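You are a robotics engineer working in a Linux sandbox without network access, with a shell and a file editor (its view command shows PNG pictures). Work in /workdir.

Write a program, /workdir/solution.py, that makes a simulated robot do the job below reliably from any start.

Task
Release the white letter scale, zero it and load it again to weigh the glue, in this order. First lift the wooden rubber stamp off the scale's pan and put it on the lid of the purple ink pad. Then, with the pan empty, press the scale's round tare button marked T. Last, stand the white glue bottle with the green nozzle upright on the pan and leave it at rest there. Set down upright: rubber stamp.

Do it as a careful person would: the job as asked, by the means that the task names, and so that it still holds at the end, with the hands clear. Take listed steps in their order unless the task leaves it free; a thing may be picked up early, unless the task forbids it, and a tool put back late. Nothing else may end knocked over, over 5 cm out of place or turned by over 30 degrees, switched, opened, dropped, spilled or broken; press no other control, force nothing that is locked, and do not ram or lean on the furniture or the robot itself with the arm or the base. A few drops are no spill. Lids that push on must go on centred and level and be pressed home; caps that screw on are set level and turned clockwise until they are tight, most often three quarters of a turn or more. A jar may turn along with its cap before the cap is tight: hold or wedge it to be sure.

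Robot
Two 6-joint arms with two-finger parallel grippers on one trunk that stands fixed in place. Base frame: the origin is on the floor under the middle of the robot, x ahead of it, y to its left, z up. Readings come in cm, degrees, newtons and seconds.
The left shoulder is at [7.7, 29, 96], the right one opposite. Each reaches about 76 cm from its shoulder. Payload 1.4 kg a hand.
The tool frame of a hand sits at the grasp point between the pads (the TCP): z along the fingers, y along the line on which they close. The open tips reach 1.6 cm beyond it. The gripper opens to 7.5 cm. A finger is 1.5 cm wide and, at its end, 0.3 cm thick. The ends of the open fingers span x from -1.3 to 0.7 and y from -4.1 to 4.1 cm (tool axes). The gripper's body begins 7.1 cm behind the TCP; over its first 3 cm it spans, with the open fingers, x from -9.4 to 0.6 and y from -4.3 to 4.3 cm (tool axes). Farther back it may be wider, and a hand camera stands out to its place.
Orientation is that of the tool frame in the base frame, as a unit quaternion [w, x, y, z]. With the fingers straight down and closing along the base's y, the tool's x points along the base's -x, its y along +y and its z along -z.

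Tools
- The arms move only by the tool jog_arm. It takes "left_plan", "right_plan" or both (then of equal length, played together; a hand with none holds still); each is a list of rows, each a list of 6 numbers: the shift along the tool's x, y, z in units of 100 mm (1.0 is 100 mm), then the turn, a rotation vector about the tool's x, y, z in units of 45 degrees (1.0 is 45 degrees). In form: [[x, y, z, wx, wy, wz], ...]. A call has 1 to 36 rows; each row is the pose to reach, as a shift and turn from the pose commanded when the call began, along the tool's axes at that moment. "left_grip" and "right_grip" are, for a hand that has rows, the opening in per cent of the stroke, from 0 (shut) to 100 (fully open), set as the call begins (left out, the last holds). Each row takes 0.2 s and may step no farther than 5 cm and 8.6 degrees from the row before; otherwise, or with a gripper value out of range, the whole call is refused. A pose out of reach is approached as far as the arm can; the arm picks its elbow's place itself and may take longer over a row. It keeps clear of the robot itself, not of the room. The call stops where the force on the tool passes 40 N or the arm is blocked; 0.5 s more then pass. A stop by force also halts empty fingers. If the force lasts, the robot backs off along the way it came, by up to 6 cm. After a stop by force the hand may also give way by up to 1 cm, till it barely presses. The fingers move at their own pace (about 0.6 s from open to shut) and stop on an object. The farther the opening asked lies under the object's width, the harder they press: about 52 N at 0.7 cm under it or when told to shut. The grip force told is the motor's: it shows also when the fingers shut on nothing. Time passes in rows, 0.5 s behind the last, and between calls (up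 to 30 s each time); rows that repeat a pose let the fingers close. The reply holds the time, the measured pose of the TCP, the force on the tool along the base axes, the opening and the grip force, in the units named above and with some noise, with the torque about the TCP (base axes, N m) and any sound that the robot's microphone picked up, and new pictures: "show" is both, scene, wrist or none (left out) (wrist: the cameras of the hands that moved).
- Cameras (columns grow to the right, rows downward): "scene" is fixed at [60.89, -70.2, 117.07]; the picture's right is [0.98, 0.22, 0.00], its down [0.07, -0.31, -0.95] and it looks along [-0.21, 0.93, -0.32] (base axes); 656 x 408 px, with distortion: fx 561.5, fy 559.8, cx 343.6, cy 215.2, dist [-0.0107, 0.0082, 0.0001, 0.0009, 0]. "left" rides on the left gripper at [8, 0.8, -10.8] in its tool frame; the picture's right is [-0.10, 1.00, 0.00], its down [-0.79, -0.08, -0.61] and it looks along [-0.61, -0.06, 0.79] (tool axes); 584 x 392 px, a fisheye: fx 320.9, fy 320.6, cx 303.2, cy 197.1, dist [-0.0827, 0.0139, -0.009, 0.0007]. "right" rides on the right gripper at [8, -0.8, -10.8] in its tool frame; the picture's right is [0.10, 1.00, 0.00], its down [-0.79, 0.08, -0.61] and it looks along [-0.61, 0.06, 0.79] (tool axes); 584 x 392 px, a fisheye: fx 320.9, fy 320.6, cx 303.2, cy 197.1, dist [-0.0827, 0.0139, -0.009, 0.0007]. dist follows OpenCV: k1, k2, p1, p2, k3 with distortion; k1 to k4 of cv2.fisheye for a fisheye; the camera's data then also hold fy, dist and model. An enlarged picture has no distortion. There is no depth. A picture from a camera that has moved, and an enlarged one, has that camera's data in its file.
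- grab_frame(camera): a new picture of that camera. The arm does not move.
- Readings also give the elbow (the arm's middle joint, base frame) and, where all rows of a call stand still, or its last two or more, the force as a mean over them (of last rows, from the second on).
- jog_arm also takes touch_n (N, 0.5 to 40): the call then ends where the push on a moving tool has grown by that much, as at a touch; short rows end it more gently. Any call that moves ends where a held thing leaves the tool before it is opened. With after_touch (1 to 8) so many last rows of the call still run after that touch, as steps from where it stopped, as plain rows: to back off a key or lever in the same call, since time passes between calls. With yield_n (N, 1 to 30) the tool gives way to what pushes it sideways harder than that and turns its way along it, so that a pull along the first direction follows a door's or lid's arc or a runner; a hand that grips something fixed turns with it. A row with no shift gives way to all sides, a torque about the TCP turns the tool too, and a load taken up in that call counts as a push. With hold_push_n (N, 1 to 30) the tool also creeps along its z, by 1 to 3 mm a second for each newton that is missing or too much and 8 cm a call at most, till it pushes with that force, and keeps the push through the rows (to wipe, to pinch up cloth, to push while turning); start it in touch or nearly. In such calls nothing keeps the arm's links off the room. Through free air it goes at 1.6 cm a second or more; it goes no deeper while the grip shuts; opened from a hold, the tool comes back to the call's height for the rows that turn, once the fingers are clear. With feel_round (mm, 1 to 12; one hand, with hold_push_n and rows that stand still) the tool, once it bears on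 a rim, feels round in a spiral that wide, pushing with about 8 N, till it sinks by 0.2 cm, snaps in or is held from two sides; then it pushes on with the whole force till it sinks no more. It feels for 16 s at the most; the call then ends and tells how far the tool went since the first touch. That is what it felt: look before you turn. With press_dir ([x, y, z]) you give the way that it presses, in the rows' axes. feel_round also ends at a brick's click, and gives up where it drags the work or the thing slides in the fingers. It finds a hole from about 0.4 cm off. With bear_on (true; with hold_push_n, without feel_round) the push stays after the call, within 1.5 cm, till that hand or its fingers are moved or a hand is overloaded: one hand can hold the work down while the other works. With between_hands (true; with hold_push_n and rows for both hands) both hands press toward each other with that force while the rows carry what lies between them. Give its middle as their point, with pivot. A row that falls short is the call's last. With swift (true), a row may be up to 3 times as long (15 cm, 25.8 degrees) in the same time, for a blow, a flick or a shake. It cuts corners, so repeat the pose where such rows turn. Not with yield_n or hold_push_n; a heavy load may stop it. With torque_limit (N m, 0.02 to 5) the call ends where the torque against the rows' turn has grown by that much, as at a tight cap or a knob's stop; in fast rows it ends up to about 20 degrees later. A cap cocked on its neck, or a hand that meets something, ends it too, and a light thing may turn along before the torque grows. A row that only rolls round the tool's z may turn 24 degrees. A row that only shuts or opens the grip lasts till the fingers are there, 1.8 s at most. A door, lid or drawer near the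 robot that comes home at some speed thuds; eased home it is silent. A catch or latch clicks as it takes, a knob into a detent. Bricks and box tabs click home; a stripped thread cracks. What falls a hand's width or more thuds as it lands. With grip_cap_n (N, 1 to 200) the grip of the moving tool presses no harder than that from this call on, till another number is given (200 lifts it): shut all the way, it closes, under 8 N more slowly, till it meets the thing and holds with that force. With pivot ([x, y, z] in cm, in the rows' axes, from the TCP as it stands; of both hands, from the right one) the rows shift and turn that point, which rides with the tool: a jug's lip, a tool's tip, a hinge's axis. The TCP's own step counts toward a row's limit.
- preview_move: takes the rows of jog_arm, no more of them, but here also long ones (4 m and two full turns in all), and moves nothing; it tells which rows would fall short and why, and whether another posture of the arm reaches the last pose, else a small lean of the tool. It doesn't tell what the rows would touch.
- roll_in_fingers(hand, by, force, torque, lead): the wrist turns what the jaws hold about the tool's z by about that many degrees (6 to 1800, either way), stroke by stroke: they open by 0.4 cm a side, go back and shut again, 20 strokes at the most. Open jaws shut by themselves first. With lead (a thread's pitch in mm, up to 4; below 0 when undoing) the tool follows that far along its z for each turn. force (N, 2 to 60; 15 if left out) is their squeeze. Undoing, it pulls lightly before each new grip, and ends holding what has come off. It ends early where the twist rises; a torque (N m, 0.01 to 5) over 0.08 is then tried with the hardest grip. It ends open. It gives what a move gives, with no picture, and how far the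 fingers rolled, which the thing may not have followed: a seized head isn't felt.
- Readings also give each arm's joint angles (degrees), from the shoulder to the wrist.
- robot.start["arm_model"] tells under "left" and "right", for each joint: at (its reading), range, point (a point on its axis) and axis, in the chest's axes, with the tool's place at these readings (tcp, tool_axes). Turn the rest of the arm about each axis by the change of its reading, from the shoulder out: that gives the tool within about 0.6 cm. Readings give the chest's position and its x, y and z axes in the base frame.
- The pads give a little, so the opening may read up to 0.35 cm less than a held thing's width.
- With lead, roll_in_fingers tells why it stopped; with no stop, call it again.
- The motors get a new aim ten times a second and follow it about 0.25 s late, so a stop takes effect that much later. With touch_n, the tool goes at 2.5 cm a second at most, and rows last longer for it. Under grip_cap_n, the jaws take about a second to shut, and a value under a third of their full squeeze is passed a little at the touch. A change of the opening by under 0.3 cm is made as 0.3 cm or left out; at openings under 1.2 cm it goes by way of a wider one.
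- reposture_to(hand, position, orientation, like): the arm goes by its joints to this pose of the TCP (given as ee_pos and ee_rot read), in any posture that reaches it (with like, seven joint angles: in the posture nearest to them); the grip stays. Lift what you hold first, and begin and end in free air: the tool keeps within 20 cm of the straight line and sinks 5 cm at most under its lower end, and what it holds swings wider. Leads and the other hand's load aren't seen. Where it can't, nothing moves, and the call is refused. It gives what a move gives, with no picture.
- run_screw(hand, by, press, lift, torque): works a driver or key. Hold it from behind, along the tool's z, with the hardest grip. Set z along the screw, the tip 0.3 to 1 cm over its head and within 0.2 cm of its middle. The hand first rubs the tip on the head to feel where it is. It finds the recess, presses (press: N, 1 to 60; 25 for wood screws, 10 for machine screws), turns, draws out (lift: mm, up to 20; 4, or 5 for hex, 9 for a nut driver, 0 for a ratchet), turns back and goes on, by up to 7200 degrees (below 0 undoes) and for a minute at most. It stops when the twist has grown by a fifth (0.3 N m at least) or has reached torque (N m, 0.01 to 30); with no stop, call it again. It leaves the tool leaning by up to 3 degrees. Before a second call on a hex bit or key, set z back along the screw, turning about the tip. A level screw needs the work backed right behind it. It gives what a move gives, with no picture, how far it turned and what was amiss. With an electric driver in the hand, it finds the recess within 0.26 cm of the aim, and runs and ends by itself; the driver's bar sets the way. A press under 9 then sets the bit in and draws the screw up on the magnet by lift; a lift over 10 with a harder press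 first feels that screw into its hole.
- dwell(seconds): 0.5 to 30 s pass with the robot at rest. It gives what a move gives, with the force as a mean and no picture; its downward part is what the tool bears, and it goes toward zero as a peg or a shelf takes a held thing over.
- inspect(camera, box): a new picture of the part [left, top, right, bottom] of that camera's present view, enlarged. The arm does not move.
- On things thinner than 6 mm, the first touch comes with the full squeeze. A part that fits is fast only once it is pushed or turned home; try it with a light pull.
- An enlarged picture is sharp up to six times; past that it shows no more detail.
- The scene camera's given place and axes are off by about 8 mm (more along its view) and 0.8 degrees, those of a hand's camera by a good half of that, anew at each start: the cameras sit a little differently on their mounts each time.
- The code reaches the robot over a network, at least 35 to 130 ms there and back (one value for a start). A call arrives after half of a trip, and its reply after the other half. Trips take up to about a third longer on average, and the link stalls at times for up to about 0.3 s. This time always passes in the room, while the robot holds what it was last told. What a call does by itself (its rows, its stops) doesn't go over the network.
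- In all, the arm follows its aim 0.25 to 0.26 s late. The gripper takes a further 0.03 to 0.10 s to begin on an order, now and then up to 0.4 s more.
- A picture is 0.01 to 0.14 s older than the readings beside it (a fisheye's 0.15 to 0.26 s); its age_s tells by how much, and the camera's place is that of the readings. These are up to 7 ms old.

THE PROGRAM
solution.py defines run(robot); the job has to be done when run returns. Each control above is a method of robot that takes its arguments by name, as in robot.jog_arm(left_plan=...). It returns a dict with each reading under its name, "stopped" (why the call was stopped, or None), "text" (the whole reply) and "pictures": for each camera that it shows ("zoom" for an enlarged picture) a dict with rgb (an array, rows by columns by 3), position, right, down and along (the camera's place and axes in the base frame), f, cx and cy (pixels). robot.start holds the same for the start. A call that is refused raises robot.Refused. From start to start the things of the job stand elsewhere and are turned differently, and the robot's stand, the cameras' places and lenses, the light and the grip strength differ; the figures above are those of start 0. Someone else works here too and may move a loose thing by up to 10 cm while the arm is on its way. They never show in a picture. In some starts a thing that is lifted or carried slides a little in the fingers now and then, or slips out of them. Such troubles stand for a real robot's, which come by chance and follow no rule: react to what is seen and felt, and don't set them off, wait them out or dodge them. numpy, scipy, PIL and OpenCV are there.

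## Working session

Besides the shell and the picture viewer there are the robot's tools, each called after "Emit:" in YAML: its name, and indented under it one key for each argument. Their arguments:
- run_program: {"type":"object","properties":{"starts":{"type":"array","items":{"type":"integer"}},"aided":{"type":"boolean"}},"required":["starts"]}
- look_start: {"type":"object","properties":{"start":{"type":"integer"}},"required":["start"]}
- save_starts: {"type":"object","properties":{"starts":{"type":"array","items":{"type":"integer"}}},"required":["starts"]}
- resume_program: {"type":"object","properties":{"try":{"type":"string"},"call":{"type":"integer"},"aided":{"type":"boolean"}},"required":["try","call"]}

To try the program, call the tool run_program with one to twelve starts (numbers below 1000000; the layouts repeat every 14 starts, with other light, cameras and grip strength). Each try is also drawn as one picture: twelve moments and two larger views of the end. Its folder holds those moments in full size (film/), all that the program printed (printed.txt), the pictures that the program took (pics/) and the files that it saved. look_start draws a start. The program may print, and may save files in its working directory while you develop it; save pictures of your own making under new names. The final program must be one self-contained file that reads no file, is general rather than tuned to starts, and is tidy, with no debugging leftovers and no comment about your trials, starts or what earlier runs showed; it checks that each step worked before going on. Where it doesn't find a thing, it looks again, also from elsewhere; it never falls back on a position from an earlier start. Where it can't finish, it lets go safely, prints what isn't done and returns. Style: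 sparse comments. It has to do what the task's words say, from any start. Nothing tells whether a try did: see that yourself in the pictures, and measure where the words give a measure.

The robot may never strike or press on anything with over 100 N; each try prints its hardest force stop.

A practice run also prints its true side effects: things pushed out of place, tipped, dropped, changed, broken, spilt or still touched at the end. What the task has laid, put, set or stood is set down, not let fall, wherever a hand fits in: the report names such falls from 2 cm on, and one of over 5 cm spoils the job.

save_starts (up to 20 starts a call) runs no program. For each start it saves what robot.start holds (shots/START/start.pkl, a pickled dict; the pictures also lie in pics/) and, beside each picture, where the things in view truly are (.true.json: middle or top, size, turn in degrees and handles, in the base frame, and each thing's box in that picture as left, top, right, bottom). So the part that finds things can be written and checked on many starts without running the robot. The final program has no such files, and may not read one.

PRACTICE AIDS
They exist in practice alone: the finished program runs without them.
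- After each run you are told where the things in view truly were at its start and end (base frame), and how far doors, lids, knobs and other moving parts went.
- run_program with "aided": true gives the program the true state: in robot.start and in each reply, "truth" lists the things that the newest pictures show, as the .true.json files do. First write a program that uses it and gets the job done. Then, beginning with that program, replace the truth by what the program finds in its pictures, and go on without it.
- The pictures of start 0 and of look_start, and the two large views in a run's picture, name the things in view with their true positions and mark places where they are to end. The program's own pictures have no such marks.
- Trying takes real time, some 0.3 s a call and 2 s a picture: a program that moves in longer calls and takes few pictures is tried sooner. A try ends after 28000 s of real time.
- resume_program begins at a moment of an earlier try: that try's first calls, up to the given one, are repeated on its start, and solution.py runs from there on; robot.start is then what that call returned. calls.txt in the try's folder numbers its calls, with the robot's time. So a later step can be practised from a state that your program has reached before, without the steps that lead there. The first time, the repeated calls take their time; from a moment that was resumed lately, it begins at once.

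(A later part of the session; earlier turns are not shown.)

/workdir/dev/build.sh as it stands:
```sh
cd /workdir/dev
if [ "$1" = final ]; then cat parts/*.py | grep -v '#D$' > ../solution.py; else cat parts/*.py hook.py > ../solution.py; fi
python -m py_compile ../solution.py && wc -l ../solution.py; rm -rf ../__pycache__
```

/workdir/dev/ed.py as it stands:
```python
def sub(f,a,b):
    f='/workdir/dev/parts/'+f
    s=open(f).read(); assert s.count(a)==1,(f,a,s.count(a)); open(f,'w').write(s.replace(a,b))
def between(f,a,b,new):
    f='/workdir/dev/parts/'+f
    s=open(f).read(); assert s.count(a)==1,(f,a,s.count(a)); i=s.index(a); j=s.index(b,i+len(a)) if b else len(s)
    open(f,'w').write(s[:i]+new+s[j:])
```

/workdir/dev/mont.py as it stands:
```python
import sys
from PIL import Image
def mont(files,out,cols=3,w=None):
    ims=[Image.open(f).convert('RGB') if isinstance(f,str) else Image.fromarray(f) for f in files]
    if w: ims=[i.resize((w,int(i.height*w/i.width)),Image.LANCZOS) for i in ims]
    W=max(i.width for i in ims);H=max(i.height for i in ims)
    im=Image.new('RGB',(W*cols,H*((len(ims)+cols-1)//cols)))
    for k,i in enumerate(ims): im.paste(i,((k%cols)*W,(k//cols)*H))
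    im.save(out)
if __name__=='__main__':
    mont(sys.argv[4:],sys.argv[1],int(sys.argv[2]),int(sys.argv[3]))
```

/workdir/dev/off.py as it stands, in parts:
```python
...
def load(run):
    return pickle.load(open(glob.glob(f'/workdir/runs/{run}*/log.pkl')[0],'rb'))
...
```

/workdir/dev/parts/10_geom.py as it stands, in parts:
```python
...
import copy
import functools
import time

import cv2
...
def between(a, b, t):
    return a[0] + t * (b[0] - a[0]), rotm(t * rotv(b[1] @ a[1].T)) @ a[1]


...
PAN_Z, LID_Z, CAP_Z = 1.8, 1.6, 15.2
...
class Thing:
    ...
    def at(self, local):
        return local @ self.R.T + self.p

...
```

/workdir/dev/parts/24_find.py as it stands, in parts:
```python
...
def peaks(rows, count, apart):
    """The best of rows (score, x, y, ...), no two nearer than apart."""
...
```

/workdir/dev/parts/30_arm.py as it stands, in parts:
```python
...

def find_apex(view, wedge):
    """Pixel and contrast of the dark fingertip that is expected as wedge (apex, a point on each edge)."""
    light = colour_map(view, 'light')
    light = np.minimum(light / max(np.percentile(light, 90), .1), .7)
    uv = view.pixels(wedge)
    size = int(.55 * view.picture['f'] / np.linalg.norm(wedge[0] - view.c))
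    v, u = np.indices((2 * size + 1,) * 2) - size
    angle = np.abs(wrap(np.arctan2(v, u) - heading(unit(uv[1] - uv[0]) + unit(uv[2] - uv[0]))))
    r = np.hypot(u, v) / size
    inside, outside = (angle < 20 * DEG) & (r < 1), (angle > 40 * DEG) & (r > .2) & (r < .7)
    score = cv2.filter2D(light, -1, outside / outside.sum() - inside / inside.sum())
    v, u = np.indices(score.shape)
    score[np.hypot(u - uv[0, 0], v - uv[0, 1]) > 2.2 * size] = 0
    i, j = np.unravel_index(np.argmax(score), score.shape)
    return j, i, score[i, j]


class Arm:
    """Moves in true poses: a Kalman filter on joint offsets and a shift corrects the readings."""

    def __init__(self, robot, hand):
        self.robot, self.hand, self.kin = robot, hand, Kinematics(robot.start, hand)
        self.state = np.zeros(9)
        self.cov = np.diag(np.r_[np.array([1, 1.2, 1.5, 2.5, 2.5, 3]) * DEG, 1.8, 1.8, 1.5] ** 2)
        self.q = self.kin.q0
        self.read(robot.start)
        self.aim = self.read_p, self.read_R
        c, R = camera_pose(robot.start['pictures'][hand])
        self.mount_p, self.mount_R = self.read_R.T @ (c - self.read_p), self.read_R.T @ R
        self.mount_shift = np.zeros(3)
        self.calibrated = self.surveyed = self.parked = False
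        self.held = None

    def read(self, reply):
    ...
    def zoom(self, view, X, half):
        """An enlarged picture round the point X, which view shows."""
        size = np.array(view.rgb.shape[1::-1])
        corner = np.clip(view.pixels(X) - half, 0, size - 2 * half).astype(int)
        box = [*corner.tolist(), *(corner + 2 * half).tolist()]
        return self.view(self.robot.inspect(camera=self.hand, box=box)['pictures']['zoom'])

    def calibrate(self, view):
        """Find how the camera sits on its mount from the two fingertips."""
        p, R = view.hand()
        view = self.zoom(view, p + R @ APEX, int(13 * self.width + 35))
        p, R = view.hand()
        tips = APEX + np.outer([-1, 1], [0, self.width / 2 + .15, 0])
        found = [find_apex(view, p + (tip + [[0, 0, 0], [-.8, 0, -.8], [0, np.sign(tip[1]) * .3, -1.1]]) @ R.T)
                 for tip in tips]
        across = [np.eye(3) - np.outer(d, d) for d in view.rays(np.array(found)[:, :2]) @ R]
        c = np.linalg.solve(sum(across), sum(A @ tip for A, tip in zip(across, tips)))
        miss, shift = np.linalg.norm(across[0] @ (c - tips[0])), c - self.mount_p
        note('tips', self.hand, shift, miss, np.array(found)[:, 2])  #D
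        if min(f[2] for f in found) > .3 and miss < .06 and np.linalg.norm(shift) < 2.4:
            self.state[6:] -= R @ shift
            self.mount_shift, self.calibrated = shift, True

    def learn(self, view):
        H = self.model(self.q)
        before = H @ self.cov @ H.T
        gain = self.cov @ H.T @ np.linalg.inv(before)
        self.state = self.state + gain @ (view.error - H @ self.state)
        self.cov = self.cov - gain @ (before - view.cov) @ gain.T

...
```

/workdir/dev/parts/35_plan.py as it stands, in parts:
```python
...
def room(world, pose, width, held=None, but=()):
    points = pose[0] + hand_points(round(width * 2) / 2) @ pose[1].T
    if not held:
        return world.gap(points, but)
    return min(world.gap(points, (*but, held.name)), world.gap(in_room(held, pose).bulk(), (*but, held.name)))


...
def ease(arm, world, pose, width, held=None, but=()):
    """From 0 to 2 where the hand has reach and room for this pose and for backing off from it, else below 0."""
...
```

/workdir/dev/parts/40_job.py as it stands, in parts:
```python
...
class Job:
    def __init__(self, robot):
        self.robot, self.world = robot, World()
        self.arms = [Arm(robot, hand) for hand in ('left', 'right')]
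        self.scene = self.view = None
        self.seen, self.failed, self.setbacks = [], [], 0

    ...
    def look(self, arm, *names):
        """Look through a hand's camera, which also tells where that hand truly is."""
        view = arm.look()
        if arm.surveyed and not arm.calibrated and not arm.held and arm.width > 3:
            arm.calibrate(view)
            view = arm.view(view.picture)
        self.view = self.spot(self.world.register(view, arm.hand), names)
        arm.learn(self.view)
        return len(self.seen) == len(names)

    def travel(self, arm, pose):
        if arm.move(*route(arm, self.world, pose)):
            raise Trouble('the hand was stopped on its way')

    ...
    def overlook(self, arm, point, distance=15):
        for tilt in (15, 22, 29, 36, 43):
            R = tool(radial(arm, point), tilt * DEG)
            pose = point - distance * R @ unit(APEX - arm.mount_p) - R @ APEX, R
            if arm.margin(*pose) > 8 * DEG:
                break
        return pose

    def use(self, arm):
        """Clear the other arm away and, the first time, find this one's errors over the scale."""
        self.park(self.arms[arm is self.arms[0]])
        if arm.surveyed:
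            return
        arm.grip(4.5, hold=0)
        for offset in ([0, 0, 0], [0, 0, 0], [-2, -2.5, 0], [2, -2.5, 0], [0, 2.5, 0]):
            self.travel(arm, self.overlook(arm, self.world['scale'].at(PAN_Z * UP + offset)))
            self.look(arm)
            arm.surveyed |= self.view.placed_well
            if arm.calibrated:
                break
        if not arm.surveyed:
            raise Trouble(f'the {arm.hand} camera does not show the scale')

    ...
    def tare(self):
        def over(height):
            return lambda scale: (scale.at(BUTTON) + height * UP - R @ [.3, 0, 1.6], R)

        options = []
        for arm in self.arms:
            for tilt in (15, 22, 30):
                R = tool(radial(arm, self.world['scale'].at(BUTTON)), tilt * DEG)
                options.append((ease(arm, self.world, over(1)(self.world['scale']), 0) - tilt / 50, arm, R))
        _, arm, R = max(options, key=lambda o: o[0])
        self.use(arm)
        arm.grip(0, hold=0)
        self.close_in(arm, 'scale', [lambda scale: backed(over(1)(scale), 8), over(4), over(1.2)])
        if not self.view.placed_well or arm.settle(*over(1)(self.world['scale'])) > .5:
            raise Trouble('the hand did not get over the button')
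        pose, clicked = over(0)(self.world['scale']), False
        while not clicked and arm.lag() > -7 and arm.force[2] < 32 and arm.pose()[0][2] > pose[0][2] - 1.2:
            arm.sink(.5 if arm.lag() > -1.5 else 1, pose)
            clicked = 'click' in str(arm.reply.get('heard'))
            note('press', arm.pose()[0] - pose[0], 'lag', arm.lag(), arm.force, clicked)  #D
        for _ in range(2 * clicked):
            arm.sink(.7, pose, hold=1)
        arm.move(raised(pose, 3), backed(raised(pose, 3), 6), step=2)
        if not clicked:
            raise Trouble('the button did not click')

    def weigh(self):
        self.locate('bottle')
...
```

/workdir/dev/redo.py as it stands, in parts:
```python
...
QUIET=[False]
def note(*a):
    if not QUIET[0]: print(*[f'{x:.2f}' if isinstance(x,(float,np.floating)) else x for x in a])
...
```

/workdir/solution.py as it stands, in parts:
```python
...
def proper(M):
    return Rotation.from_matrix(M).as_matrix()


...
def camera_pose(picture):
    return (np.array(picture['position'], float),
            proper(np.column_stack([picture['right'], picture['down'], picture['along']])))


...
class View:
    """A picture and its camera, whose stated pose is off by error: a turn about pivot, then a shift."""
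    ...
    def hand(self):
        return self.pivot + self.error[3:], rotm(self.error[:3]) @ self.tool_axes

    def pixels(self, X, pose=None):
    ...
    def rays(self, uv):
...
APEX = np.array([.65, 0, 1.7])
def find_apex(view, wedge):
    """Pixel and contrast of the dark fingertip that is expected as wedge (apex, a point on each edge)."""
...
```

View /workdir/dev/a.png

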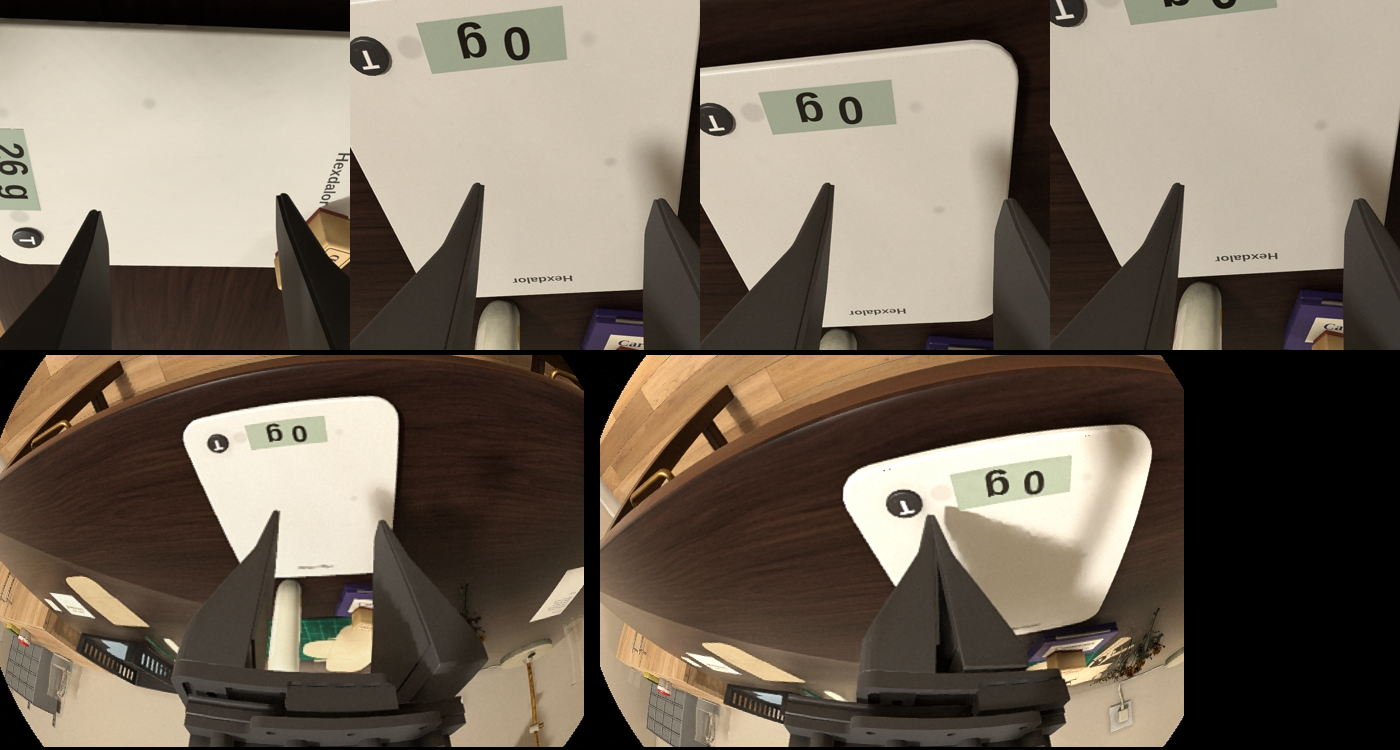

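```bash
cd /workdir/dev; cat > c1.py <<'E'
import sys,json,numpy as np
from PIL import Image
sys.path.insert(0,'/workdir')
import solution as S
from solution import *
np.set_printoptions(precision=2,suppress=True)
d='/workdir/runs/018_start1000/pics/'
def pic(n):
    p=json.load(open(d+n+'.json')); p['rgb']=np.array(Image.open(d+n+'.png').convert('RGB')); return p
mount_p=np.array([8,-.8,-10.8]); mount_R=proper(np.array([[.10,1,0],[-.79,.08,-.61],[-.61,.06,.79]]).T)
for n in ['068_zoom','071_zoom','075_zoom','078_zoom']:
    P=pic(n); c,R=camera_pose(P); axes=R@mount_R.T
    view=View(P,c,R,c-axes@mount_p,np.zeros(6),np.eye(6)); view.tool_axes=axes
    p,R=view.hand(); width=4.5
    tips = APEX + np.outer([-1, 1], [0, width / 2 + .15, 0])
    found = [find_apex(view, p + (tip + [[0, 0, 0], [-.8, 0, -.8], [0, np.sign(tip[1]) * .3, -1.1]]) @ R.T) for tip in tips]
    across = [np.eye(3) - np.outer(d, d) for d in view.rays(np.array(found)[:, :2]) @ R]
    c = np.linalg.solve(sum(across), sum(A @ tip for A, tip in zip(across, tips)))
    miss, shift = np.linalg.norm(across[0] @ (c - tips[0])), c - mount_p
    print(n,view.pixels(p+tips@R.T).ravel(),np.array(found).ravel(),miss,shift, int(.55 * view.picture['f'] / np.linalg.norm(p - view.c)))
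E
python c1.py; grep -h "tips " ../runs/0{09,10,11,12,15,16,17}*/notes.txt | sed 's/.*tips //' | tr -d '[]' | awk '{printf "%s %s %s %s m%s c%s,%s | ", substr($1,1,1),$2,$3,$4,$5,$6,$7} END{print NR}'
```

```text
068_zoom [143.5  299.16 440.57 325.06] [216.   302.     0.46 513.   325.     0.36] 0.023699658870311766 [-0.13 -1.15  0.06] 36
071_zoom [143.5  299.16 440.57 325.06] [216.   302.     0.47 493.   375.     0.22] 0.40622612924769935 [ 0.39 -1.08  0.01] 36
075_zoom [143.5  299.16 440.57 325.06] [216.   302.     0.48 513.   325.     0.42] 0.023699658870312407 [-0.13 -1.15  0.06] 36
078_zoom [143.5  299.16 440.57 325.06] [216.   302.     0.45 512.   325.     0.33] 0.02307839666409714 [-0.1  -1.15  0.02] 36
l -0.02 0.22 -0.18 m0.01 c0.57,0.6 | r 0.18 -0.4 -0.76 m0.00 c0.5,0.44 | l 0.7 0.02 -0.38 m0.00 c0.61,0.62 | r 0.29 -0.25 0.28 m0.01 c0.5,0.44 | l 0.03 0.25 0.19 m0.04 c0.59,0.52 | r -0.03 0.27 0.29 m0.01 c0.53,0.46 | l 0.37 -0.2 -0.44 m0.05 c0.59,0.46 | r -0.38 -0.7 0.18 m0.00 c0.48,0.36 | l -0.54 0.18 -0.89 m0.00 c0.56,0.61 | r 0.59 0.08 -0.76 m0.02 c0.48,0.35 | r 0.66 -0.01 -0.32 m0.04 c0.5,0.45 | l -0.82 0.46 -0.02 m0.01 c0.59,0.59 | r 0.54 -0.19 0.12 m0.01 c0.49,0.42 | l -0.21 0.04 -0.03 m0.01 c0.58,0.61 | r 0.32 -0.28 -0.48 m0.03 c0.49,0.44 | l 0.31 0.63 0.01 m0.02 c0.58,0.43 | r 0.53 0.17 -0.5 m0.00 c0.49,0.44 | l -0.73 0.19 0.69 m0.02 c0.6,0.62 | r -0.24 -0.05 0.25 m0.02 c0.52,0.46 | l -0.53 -0.54 0.63 m0.01 c0.6,0.61 | r -0.4 0. 0.43 m0.00 c0.49,0.39 | l 0.71 0.2 -1.04 m0.02 c0.59,0.6 | r 0.54 -0.44 -0.02 m0.00 c0.47,0.38 | l 0.63 0.56 -0.39 m0.01 c0.58,0.61 | r 0.01 -0.46 0.63 m0.01 c0.49,0.29 | r -0.01 -0.45 0.67 m0.01 c0.5,0.32 | r -0.45 0.12 0.04 m0.01 c0.5,0.44 | l 1.81 0.44 -3.35 m0.61 c0.6,0.47 | l 1.32 0.03 -1.92 m0.23 c0.6,0.46 | l 0.41 -0.39 -0.01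 m0.01 c0.56,0.52 | l -0.31 -0.4 0.55 m0.00 c0.59,0.6 | r -0.29 -0.36 0.94 m0.02 c0.49,0.44 | l -0.93 -0.32 2.37 m0.39 c0.6,0.29 | l -0.26 0.04 0.52 m0.03 c0.5,0.41 | r 0.02 0.12 0.06 m0.04 c0.49,0.43 | l 0.28 0.18 -0.27 m0.02 c0.6,0.62 | r -0.35 0.18 0.22 m0.00 c0.51,0.45 | l -0.27 0.05 0.4 m0.00 c0.6,0.61 | r 0.19 -0.16 0.35 m0.02 c0.5,0.44 | r 0.1 -0.45 0.01 m0.00 c0.52,0.47 | l 0.03 0.42 0. m0.00 c0.59,0.62 | l 0.18 0.39 -0.14 m0.01 c0.59,0.61 | r 0.37 -0.3 -0.93 m0.01 c0.5,0.38 | l -0.5 0.48 -0.01 m0.01 c0.59,0.61 | r 0.84 0.04 -0.86 m0.01 c0.49,0.39 | r 0.43 0.01 -0.43 m0.01 c0.49,0.44 | l -0.03 0.33 -0.12 m0.01 c0.59,0.61 | l 0.21 -0.26 -0.49 m0.02 c0.58,0.61 | r 0.59 -0.02 0.38 m0.00 c0.5,0.45 | l 0.45 0.17 -0.36 m0.03 c0.59,0.61 | r 0.24 0.3 -0.31 m0.01 c0.5,0.46 | l 0.47 0.92 -0.76 m0.00 c0.57,0.6 | r 0.21 0.1 -0.36 m0.01 c0.48,0.42 | l -0.04 0.21 -0.7 m0.06 c0.59,0.52 | l -0.03 0.22 -0.75 m0.05 c0.48,0.49 | r 1.18 -0.64 -1.15 m0.02 c0.48,0.34 | l 0.31 0.08 -0.59 m0.01 c0.59,0.6 | r 1.02 0.07 -1.06 m0.00 c0.48,0.43 | l 0.16 0.29 0.21 m0.00 c0.6,0.62 | r 0.35 0.17 0.02 m0.00 c0.5,0.44 | l 0.26 -0.03 -0.08 m0.02 c0.58,0.6 | r -0.18 -0.15 -0.47 m0.05 c0.46,0.3 | r -1.42 -0.39 1.61 m0.12 c0.48,0.39 | r -0.15 -0.15 -0.43 m0.01 c0.49,0.39 | l -0.15 -0.45 0.99 m0.06 c0.59,0.28 | l 0.02 -0.36 0.61 m0.00 c0.59,0.22 | l -0.07 -0.38 0.73 m0.03 c0.59,0.59 | r 0.36 0.14 -0.6 m0.01 c0.47,0.39 | l 0.2 0.08 -0.15 m0.00 c0.59,0.61 | r -0.53 -0.01 0.31 m0.00 c0.51,0.45 | l -0.59 0.43 0.07 m0.00 c0.59,0.61 | r 0.05 -0.32 -0.65 m0.01 c0.48,0.3 | r -1.17 -0.5 1.26 m0.14 c0.49,0.41 | r -0. -0.32 -0.55 m0.01 c0.5,0.33 | l 0.6 -0.44 -0.81 m0.00 c0.58,0.61 | r 0.32 0.28 -0.46 m0.00 c0.49,0.35 | l -0.24 0.23 -0.09 m0.01 c0.58,0.61 | r 0.4 0.21 -0.51 m0.02 c0.5,0.45 | l -0.38 -0.21 -0.14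 m0.01 c0.6,0.62 | r 0.11 0.51 -0.38 m0.01 c0.5,0.45 | l -0.72 0.05 0.16 m0.02 c0.6,0.61 | r 0.13 -0.06 -0.74 m0.00 c0.5,0.44 | r 0.36 0.12 -0.38 m0.01 c0.5,0.45 | l -0.02 -0.27 -0.3 m0.01 c0.61,0.62 | l -0.47 -0.39 0.51 m0.01 c0.59,0.6 | r 0.64 0.08 -1.18 m0.01 c0.49,0.44 | 86
```

Emit:
save_starts:
  starts: [1000]

```text
shots/1000: start.pkl, pics/000_scene.true.json, pics/000_right.true.json, pics/000_left.true.json
```

```bash
cd /workdir/dev; python - <<'E'
s=open('c1.py').read()
s=s.replace("for n in ['068","""import pickle,types
st=pickle.load(open('/workdir/shots/1000/start.pkl','rb'))
arm=Arm(types.SimpleNamespace(start=st),'right'); mount_p,mount_R=arm.mount_p,arm.mount_R; print(mount_p,mount_R.T)
for n in ['068""")
open('c1.py','w').write(s)
E
python c1.py; cat w7.py | head -30; cat redo.py | head -50
```

```text
[  7.99  -0.78 -10.73] [[ 0.1   1.   -0.  ]
 [-0.79  0.08 -0.61]
 [-0.61  0.06  0.79]]
068_zoom [142.34 300.22 440.81 325.14] [214.   309.     0.44 513.   325.     0.36] 0.07093120100654575 [-0.09 -1.14  0.1 ] 36
071_zoom [142.34 300.22 440.81 325.14] [214.   308.     0.44 493.   375.     0.22] 0.36390291261172714 [ 0.47 -1.07 -0.03] 36
075_zoom [142.34 300.22 440.81 325.14] [214.   309.     0.45 513.   325.     0.42] 0.07093120100654611 [-0.09 -1.14  0.1 ] 36
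078_zoom [142.34 300.22 440.81 325.14] [214.   309.     0.43 512.   325.     0.33] 0.07050339376744913 [-0.07 -1.14  0.06] 36
from off import *
out=[]
for s in (204,218):
    d=pickle.load(open(f'../shots/{s}/start.pkl','rb'));T=shot_truth(s);W=World()
    v=W.register(scene_view(d['pictures']['scene']),'scene');S=W['scale']
    t=Thing('stamp',S.at(T['scale'].local(T['stamp'].p)),S.R@T['scale'].R.T@T['stamp'].R)
    v2,t2=W.attempt(v,[(t,ON_TOP)],reaches=(8,5,3,3));print(s,v.white,t2.agree,t2.seen,filling(v2,t2),t2.p-t.p)
    print([ (g.p-t.p).round(1) for g in guess(v,'stamp',W.spots(v,'stamp'),W.things.values())])
    u,w=v.pixels(t.at(WOOD)).astype(int);print(v.rgb[w,u],v.rgb[w-8,u],v.rgb[w+5,u])
    out+=[im[w-40:w+40,u-50:u+50] for im in (v.rgb,grey(colour_map(v,'wood')))]
s=215
d=pickle.load(open(f'../shots/{s}/start.pkl','rb'));T=shot_truth(s);W=World();v=scene_view(d['pictures']['scene'])
print(T['scale'].p,v.c)
for sc in guess_scales(v,TOPS):
    tr=copy.copy(v);ok=take_white(tr,sc)
    for reaches in ((16, 12, 8, 5, 3, 2), (8, 5, 3, 3, 2)):
        v2,t=W.attempt(tr,[(sc,ON_TOP+[0,0,0,0,0,5])],reaches=reaches);print(sc.p,np.degrees(sc.yaw).round(),'->',t.p,np.degrees(t.yaw).round(),round(t.agree,2),t.parts,round(filling(v2,t),2))
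v2,t=W.attempt(tr,[(T['scale'],ON_TOP+[0,0,0,0,0,5])],reaches=(16,12,8,5,3,2));print('true',t.p,t.agree,t.parts)
u,w=v.pixels(t.p).astype(int)
out+=[im[w-70:w+70,u-100:u+100] for im in (draw(v2,[t]),grey(colour_map(v2,'light')))]
mont(out,'a.png',3,450)
import glob,pickle,json,sys,time
import numpy as np
np.set_printoptions(precision=2,suppress=True,linewidth=170)
exec(''.join(open(f).read() for f in sorted(glob.glob('/workdir/dev/parts/*.py'))))
from mont import mont
QUIET=[False]
def note(*a):
    if not QUIET[0]: print(*[f'{x:.2f}' if isinstance(x,(float,np.floating)) else x for x in a])
def report(job, view, names):
    W = job.world
    note('look', view.arm.hand if view.arm else 'scene', f'ok{int(getattr(view, "placed_well", 0))}',
         *[f'{n}={W[n].p.round(1)} y{W[n].yaw / DEG:.0f} a{W[n].agree:.2f} s{W[n].seen:.2f}' + ('' if W[n].upright else ' LYING') if n in job.seen else n + '=NONE' for n in names],
         *([f'e{np.linalg.norm(view.error[:3]) / DEG:.1f}'] if view.arm else []))
def load(run): return pickle.load(open(glob.glob(f'/workdir/runs/{run}*/log.pkl')[0],'rb'))
class Rep:
    class Refused(Exception): pass
    def __init__(s,d,i): s.d,s.i,s.start=d,i,d['start']
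    def __getattr__(s,name):
        def call(**k):
            n,_,r=s.d['log'][s.i];s.i+=1
            assert n==name,(s.i,n,name)
            return r
        return call
time.sleep=lambda s:None
def restore(d,call):
    s=copy.deepcopy(d['snaps'][call]);job=Job(Rep(d,call-1))
    W=job.world;W.things={t[0]:Thing(*t) for t in s['things']};W.white,W.table,job.scene=s['white'],s['table'],s['scene']
    arm=None
    if s['hand']:
        arm=job.arms[s['hand']=='right'];arm.__dict__.update(s['arm']);arm.held=s['held'] and Thing(*s['held'])
    return job,arm,s['names']
def redo(d,call):
    job,arm,names=restore(d,call)
    if arm: job.look(arm,*names)
    else: job.watch(*names)
    return job,arm
def draw(v,things,grip=False,img=None,col=(255,0,255)):
    img=v.rgb.copy() if img is None else img
    S=[t.at(P) for t in things for P,_,_ in SHAPES[t.name]]
    if grip and v.arm: p,R=v.hand();S+=[p+P@R.T for P in gripper_solids(v.width)[:3]]
    for P in S:
        for p in v.outline(P,70)[1]:
            if abs(p).max()<3000: cv2.circle(img,(int(p[0]*16),int(p[1]*16)),12,col,-1,cv2.LINE_AA,4)
    return img
def grey(m): return np.dstack([np.clip(m*255,0,255).astype(np.uint8)]*3)
def pics(d,calls):
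    out=[]
    for c in calls:
        for p in d['log'][c-1][2].get('pictures',{}).values():
            img=np.array(p['rgb']);cv2.putText(img,str(c),(5,25),0,.8,(255,255,0),2);out.append(img)
```

```bash
cd /workdir/dev; python - <<'E'
from ed import *
sub('30_arm.py',"""def find_apex(view, wedge):
    \"\"\"Pixel and contrast of the dark fingertip that is expected as wedge (apex, a point on each edge).\"\"\"
""","""def find_apexes(view, wedge):
    \"\"\"Rows (contrast, column, row) that could be the dark fingertip expected as wedge (apex, a point on each edge).\"\"\"
""")
between('30_arm.py',"    v, u = np.indices(score.shape)\n","\n\nclass Arm","""    v, u = np.nonzero((score > .25) & (score == cv2.dilate(score, np.ones((size, size), np.uint8))))
    near = np.hypot(u - uv[0, 0], v - uv[0, 1]) < 4 * size
    return peaks(np.c_[score[v, u], u, v][near], 4, size / 2)
""")
between('30_arm.py',"    def calibrate(self, view):","    def learn(",'''    def sight_mount(self, view):
        """How far the camera sits off its stated place, by the two fingertips in view; None if they don't show."""
        p, R = view.hand()
        tips = APEX + np.outer([-1, 1], [0, self.width / 2 + .15, 0])
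        wedges = [tip + [[0, 0, 0], [-.8, 0, -.8], [0, np.sign(tip[1]) * .3, -1.1]] for tip in tips]
        best = 0, None
        for pair in itertools.product(*[find_apexes(view, p + wedge @ R.T) for wedge in wedges]):
            across = [np.eye(3) - np.outer(d, d) for d in view.rays(np.array(pair)[:, 1:]) @ R]
            c = np.linalg.lstsq(sum(across), sum(A @ tip for A, tip in zip(across, tips)), rcond=None)[0]
            miss, off = np.linalg.norm(across[0] @ (c - tips[0])), np.linalg.norm(c - self.mount_p)
            if miss < .12 and off < 2.8:
                best = max(best, (pair[0][0] + pair[1][0] - miss - .03 * off, c - self.mount_p), key=lambda b: b[0])
        return best[1]

    def calibrate(self, view):
        """Take the camera's place on its mount as found once two pictures agree on it."""
        p, R = view.hand()
        shift = self.sight_mount(self.zoom(view, p + R @ APEX, int(13 * self.width + 55)))
        note('tips', self.hand, shift)  #D
        if shift is None:
            return
        self.sightings.append(shift)
        alike = [other for other in self.sightings if np.linalg.norm(other - shift) < .4]
        if len(alike) > 1:
            self.state[6:] -= R @ (np.mean(alike, axis=0) - self.mount_shift)
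            self.mount_shift, self.sightings, self.calibrated = np.mean(alike, axis=0), [], True

''')
sub('30_arm.py',"        self.mount_shift = np.zeros(3)\n","        self.mount_shift, self.sightings = np.zeros(3), []\n")
sub('10_geom.py',"import functools\n","import functools\nimport itertools\n")
E
cat > c2.py <<'E'
from redo import *
import types
QUIET[0]=True
for f in sorted(glob.glob('/workdir/runs/0[01][0-9]*/log.pkl')):
    if int(f.split('/')[3][:3])<9: continue
    d=pickle.load(open(f,'rb')); o=[]
    last=None
    for n,k,r in d['log']:
        if 'left_ee_pos' in r: last=r
        if n=='inspect':
            arm=Arm(types.SimpleNamespace(start=d['start']),k['camera']); arm.read(last)
            s=arm.sight_mount(arm.view(r['pictures']['zoom']))
            o.append(k['camera'][0]+(' None' if s is None else ' '.join(f'{x:.2f}' for x in s)))
    print(f.split('/')[3][-4:],*o,sep='|',end='  ')
from PIL import Image
st=pickle.load(open('/workdir/shots/1000/start.pkl','rb'));d='/workdir/runs/018_start1000/pics/'
for n in ['068_zoom','071_zoom','075_zoom','078_zoom']:
    p=json.load(open(d+n+'.json')); p['rgb']=np.array(Image.open(d+n+'.png').convert('RGB'))
    arm=Arm(types.SimpleNamespace(start=st),'right');arm.width=4.5;print(arm.sight_mount(arm.view(p)))
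E
OMP_NUM_THREADS=1 python c2.py
```

```text
rt16|l-0.02 0.22 -0.18|r0.18 -0.40 -0.76  rt17|l0.70 0.02 -0.38|r0.29 -0.25 0.28  rt18|l0.03 0.25 0.19|r-0.03 0.27 0.29  rt19|l0.37 -0.20 -0.44|r-0.38 -0.70 0.18  rt21|l-0.54 0.18 -0.89|r0.59 0.08 -0.76  rt23|r0.66 -0.01 -0.32  rt22|l-0.82 0.46 -0.02|r0.54 -0.19 0.12  rt24|l-0.21 0.04 -0.03|r0.32 -0.28 -0.48  rt25|l0.31 0.63 0.01|r0.53 0.17 -0.50  rt26|l-0.73 0.19 0.69|r-0.24 -0.05 0.25  rt27|l-0.53 -0.54 0.63|r-0.40 0.00 0.43  rt28|l0.71 0.20 -1.04|r0.54 -0.44 -0.02  rt29|l0.63 0.56 -0.39|r0.01 -0.46 0.63|r-0.01 -0.45 0.67  rt34|r-0.45 0.12 0.04|l0.26 -0.47 0.43|l-0.33 0.34 0.60|l0.41 -0.39 -0.01  rt36|l-0.31 -0.40 0.55|r-0.29 -0.36 0.94  rt39|l None|l-0.26 0.04 0.52|r0.02 0.12 0.06  rt30|l0.28 0.18 -0.27|r-0.35 0.18 0.22  rt31|l-0.27 0.05 0.40|r0.19 -0.16 0.35  rt32|r0.10 -0.45 0.01|l0.03 0.42 0.00  rt33|l0.18 0.39 -0.14|r0.37 -0.30 -0.93  rt35|l-0.50 0.48 -0.01|r0.84 0.04 -0.86  rt37|r0.43 0.01 -0.43|l-0.03 0.33 -0.12  rt38|l0.21 -0.26 -0.49|r0.59 -0.02 0.38  rt40|l0.45 0.17 -0.36|r0.24 0.30 -0.31  rt41|l0.47 0.92 -0.76|r0.21 0.10 -0.36  rt42|l-0.04 0.21 -0.70|l-0.03 0.22 -0.75|r1.18 -0.64 -1.15  t215|l0.31 0.08 -0.59|r1.02 0.07 -1.06  t226|l0.16 0.29 0.21|r0.35 0.17 0.02  t231|l0.26 -0.03 -0.08|r-0.18 -0.15 -0.47|r-0.19 -0.16 -0.41|r-0.15 -0.15 -0.43  rt11|l-0.15 -0.45 0.99|l None|l-0.07 -0.38 0.73|r0.36 0.14 -0.60  art2|l0.20 0.08 -0.15|r-0.53 -0.01 0.31  art7|l-0.59 0.43 0.07|r0.05 -0.32 -0.65|r-0.09 -0.34 -0.43|r-0.00 -0.32 -0.55  art1|l0.60 -0.44 -0.81|r0.32 0.28 -0.46  rt10|l-0.24 0.23 -0.09|r0.40 0.21 -0.51  rt12|l-0.38 -0.21 -0.14|r0.11 0.51 -0.38  art3|l-0.72 0.05 0.16|r0.13 -0.06 -0.74  art5|r0.36 0.12 -0.38|l-0.02 -0.27 -0.30  art8|l-0.47 -0.39 0.51|r0.64 0.08 -1.18  [-0.05 -1.21 -0.08]
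None
[-0.09 -1.21  0.01]
[ 0.02 -1.21 -0.16]
```

```bash
cd /workdir/dev; python - <<'E'
from ed import *
sub('40_job.py',"        if arm.surveyed and not arm.calibrated and not arm.held and arm.width > 3:","        if not arm.calibrated and not arm.held and arm.width > 3:")
between('40_job.py',"        for offset in ([0, 0, 0], [0, 0, 0], [-2, -2.5, 0]","        if not arm.surveyed:\n            raise","""        for offset in ([0, 0], [-1, -2.5], [2, -2], [0, 2.5], [-2.5, 0], [2.5, 1], [0, -4.5], [0, 0]):
            pose = self.overlook(arm, self.world['scale'].at(np.r_[offset, PAN_Z]))
            if room(self.world, pose, 4.5) > 0 and not (arm.surveyed and arm.calibrated):
                self.travel(arm, pose)
                self.look(arm)
                arm.surveyed |= self.view.placed_well
""")
sub('40_job.py',"""                options.append((ease(arm, self.world, over(1)(self.world['scale']), 0) - tilt / 50, arm, R))
""","""                cost = tilt / 50 + .7 * self.missed.count(arm)
                options.append((ease(arm, self.world, over(1)(self.world['scale']), 0) - cost, arm, R))
""")
sub('40_job.py',"""        if not clicked:
            raise""","""        if not clicked:
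            self.missed.append(arm)
            arm.surveyed = arm.calibrated = False
            raise""")
sub('40_job.py',"self.seen, self.failed, self.setbacks = [], [], 0","self.seen, self.failed, self.missed, self.setbacks = [], [], [], 0")
sub('30_arm.py','''"""Rows (contrast, column, row) that could be the dark fingertip expected as wedge (apex, a point on each edge)."""''','''"""(Contrast, column, row) of what could be the dark fingertip expected as wedge (apex, a point on each edge)."""''')
E
sed -n '/def use/,/def survey/p' parts/40_job.py
cat hook_plain.py - > hook.py <<'E'


_calibrate = Arm.calibrate
ONCE = []


def calibrate(arm, view):
    _calibrate(arm, view)
    if arm.calibrated and arm.hand == 'right' and not ONCE:
        ONCE.append(1)
        note('TROUBLE TEST miscalibration')
        arm.mount_shift = arm.mount_shift + [0, 1.4, 0]


Arm.calibrate = calibrate
E
sh build.sh
```

```text
    def use(self, arm):
        """Clear the other arm away and, the first time, find this one's errors over the scale."""
        self.park(self.arms[arm is self.arms[0]])
        if arm.surveyed:
            return
        arm.grip(4.5, hold=0)
        for offset in ([0, 0], [-1, -2.5], [2, -2], [0, 2.5], [-2.5, 0], [2.5, 1], [0, -4.5], [0, 0]):
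            pose = self.overlook(arm, self.world['scale'].at(np.r_[offset, PAN_Z]))
            if room(self.world, pose, 4.5) > 0 and not (arm.surveyed and arm.calibrated):
                self.travel(arm, pose)
                self.look(arm)
                arm.surveyed |= self.view.placed_well
        if not arm.surveyed:
            raise Trouble(f'the {arm.hand} camera does not show the scale')

    def survey(self):
1477 ../solution.py
```

Emit:
run_program:
  starts: [1000,34]
  aided: true

```text
start 1000: the program ran to its end; ended at 168 s after 170 calls; force stops 0; side effects: none; picture: runs/020_start1000/film.png
truly, at the start (base frame, cm): rubber stamp middle [61.4, -2.1, 79.2], turned 114.0 degrees; ink pad middle [60.6, 15.1, 76.6], turned 121.0 degrees; letter scale tare button middle [49.4, -14.9, 77.9], slid to -0.0 (shut 0.0, open 0.2); glue bottle middle [67.0, 3.9, 84.2], turned -153.0 degrees; letter scale pan top [52.9, -3.7, 77.8], turned -45.0 degrees; letter scale middle [51.6, -4.9, 76.9], turned -45.0 degrees; left table drawer middle [29.5, 25.2, 66.4], slid to 0.0 (shut 0.0, open 31.0); ink pad lid middle [60.5, 15.0, 77.4], turned to -0.0 degrees (shut 0.0, open 125.0); glue nozzle middle [67.0, 3.9, 93.5], turned to 0.0 degrees (shut 0.0, open 180.0); long thin paper wedge middle [62.0, 29.5, 76.0], its own corners [[57.3, 28.0, 76.0], [57.9, 26.7, 76.0], [66.7, 31.5, 76.0], [66.3, 31.7, 76.0]], 100% lying open; long wide paper wedge middle [62.5, 30.9, 76.0], its own corners [[57.1, 30.0, 76.1], [57.2, 28.1, 76.0], [67.7, 32.6, 76.1], [57.1, 30.0, 76.1]], 100% lying open; paper scrap middle [62.7, 33.4, 76.0], its own corners [[61.9, 33.1, 76.0], [62.0, 31.9, 76.0], [63.4, 34.1, 76.0], [63.4, 34.2, 76.0]],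 100% lying open; paper strip middle [63.4, 32.9, 76.0], its own corners [[61.4, 30.9, 76.0], [61.4, 30.9, 76.0], [65.1, 34.6, 76.0], [63.4, 33.9, 76.0]], 100% lying open; paper strip middle [61.5, 35.5, 76.0], its own corners [[58.9, 35.3, 76.0], [63.7, 34.3, 76.0], [64.1, 36.0, 76.0], [59.2, 36.5, 76.0]], 100% lying open; letter middle [36.0, 50.2, 76.0], its own corners [[25.3, 45.5, 76.0], [33.3, 38.8, 76.0], [46.8, 54.9, 76.0], [38.8, 61.6, 76.0]], 100% lying open
truly, at the end (base frame, cm): rubber stamp middle [61.7, 15.2, 78.9], turned 105.0 degrees; ink pad middle [60.6, 15.1, 76.6], turned 121.0 degrees; letter scale tare button middle [49.4, -14.9, 77.9], slid to -0.0 (shut 0.0, open 0.2); glue bottle middle [53.8, -3.1, 86.0], turned -151.0 degrees; letter scale pan top [52.9, -3.7, 77.8], turned -45.0 degrees; left table drawer middle [29.5, 25.2, 66.4], slid to 0.0 (shut 0.0, open 31.0); letter middle [36.0, 50.2, 76.0], its own corners [[25.3, 45.5, 76.0], [33.3, 38.8, 76.0], [46.8, 54.9, 76.0], [38.8, 61.6, 76.0]], 100% lying open; glue nozzle middle [53.8, -3.1, 95.3], turned to 0.0 degrees (shut 0.0, open 180.0); long wide paper wedge middle [62.5, 30.9, 76.0], its own corners [[57.1, 30.0, 76.1], [57.2, 28.1, 76.0], [67.7, 32.6, 76.1], [57.1, 30.0, 76.1]], 100% lying open; letter scale middle [51.6, -4.9, 76.9], turned -45.0 degrees; long thin paper wedge middle [62.0, 29.5, 76.0], its own corners [[57.3, 28.0, 76.0], [57.9, 26.7, 76.0], [66.7, 31.5, 76.0], [66.3, 31.7, 76.0]], 100% lying open
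truly, parts that move: letter scale tare button slides from 0 (shut) to 2 (open) mm: -0 at the start, -0 to 2 on the way, -0 at the end; left table drawer slides from 0 (shut) to 310 (open) mm: 0 at the start, 0 to 0 on the way, 0 at the end; ink pad lid turns from 0 (shut) to 125 (open) degrees: -0 at the start, -0 to -0 on the way, -0 at the end; glue nozzle turns from 0 (shut) to 180 (open) degrees: 0 at the start, 0 to 0 on the way, 0 at the end; right table drawer slides from 0 (shut) to 310 (open) mm: 0 at the start, 0 to 0 on the way, 0 at the end
Setback: the button did not click.
Done.

start 34: the program ran to its end; ended at 314 s after 323 calls; force stops 0; side effects: none; picture: runs/020_start34/film.png
truly, at the start (base frame, cm): rubber stamp middle [61.4, -2.1, 79.2], turned 114.0 degrees; ink pad middle [60.6, 15.1, 76.6], turned 121.0 degrees; letter scale tare button middle [49.4, -14.9, 77.9], slid to -0.0 (shut 0.0, open 0.2); glue bottle middle [67.0, 3.9, 84.2], turned -153.0 degrees; letter scale pan top [52.9, -3.7, 77.8], turned -45.0 degrees; letter scale middle [51.6, -4.9, 76.9], turned -45.0 degrees; left table drawer middle [29.5, 25.2, 66.4], slid to 0.0 (shut 0.0, open 31.0); glue nozzle middle [67.0, 3.9, 93.5], turned to 0.0 degrees (shut 0.0, open 180.0); ink pad lid middle [60.5, 15.0, 77.4], turned to -0.0 degrees (shut 0.0, open 125.0)
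truly, at the end (base frame, cm): rubber stamp middle [61.0, 15.0, 78.9], turned 135.0 degrees; ink pad middle [60.6, 15.1, 76.6], turned 121.0 degrees; letter scale tare button middle [49.4, -14.9, 77.9], slid to -0.0 (shut 0.0, open 0.2); glue bottle middle [53.7, -3.7, 86.0], turned -155.0 degrees; letter scale pan top [52.9, -3.7, 77.8], turned -45.0 degrees; letter middle [36.0, 50.2, 76.0], its own corners [[25.3, 45.5, 76.0], [33.3, 38.8, 76.0], [46.8, 54.9, 76.0], [38.8, 61.6, 76.0]], 100% lying open; left table drawer middle [29.5, 25.2, 66.4], slid to 0.0 (shut 0.0, open 31.0); glue nozzle middle [53.7, -3.7, 95.3], turned to 0.0 degrees (shut 0.0, open 180.0); chrysanthemum spray middle [55.9, 38.3, 78.2], turned -45.0 degrees; long wide paper wedge middle [62.5, 30.9, 76.0], its own corners [[57.1, 30.0, 76.1], [57.2, 28.1, 76.0], [67.7, 32.6, 76.1], [57.1, 30.0, 76.1]], 100% lying open; long thin paper wedge middle [62.0, 29.5, 76.0], its own corners [[57.3, 28.0, 76.0], [57.9, 26.7, 76.0], [66.7, 31.5, 76.0], [66.3, 31.7, 76.0]], 100% lying open; paper strip middle [61.5, 35.5, 76.0], its own corners [[58.9, 35.3, 76.0], [63.7, 34.3, 76.0], [64.1, 36.0, 76.0], [59.2, 36.5, 76.0]], 100% lying open; paper scrap middle [62.7, 33.4, 76.0], its own corners [[61.9, 33.1, 76.0], [62.0, 31.9, 76.0], [63.4, 34.1, 76.0], [63.4, 34.2, 76.0]], 100% lying open; letter scale middle [51.6, -4.9, 76.9], turned -45.0 degrees; paper strip middle [63.4, 32.9, 76.0], its own corners [[61.4, 30.9, 76.0], [61.4, 30.9, 76.0], [65.1, 34.6, 76.0], [63.4, 33.9, 76.0]], 100% lying open; ink pad lid middle [60.5, 15.0, 77.4], turned to -0.0 degrees (shut 0.0, open 125.0)
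truly, parts that move: letter scale tare button slides from 0 (shut) to 2 (open) mm: -0 at the start, -0 to 2 on the way, -0 at the end; left table drawer slides from 0 (shut) to 310 (open) mm: 0 at the start, 0 to 0 on the way, 0 at the end; glue nozzle turns from 0 (shut) to 180 (open) degrees: 0 at the start, 0 to 0 on the way, 0 at the end; ink pad lid turns from 0 (shut) to 125 (open) degrees: -0 at the start, -0 to -0 on the way, -0 at the end; right table drawer slides from 0 (shut) to 310 (open) mm: 0 at the start, 0 to 0 on the way, 0 at the end
Setback: the stamp has moved.
Setback: the stamp cannot be brought there.
Setback: the button did not click.
Done.
```

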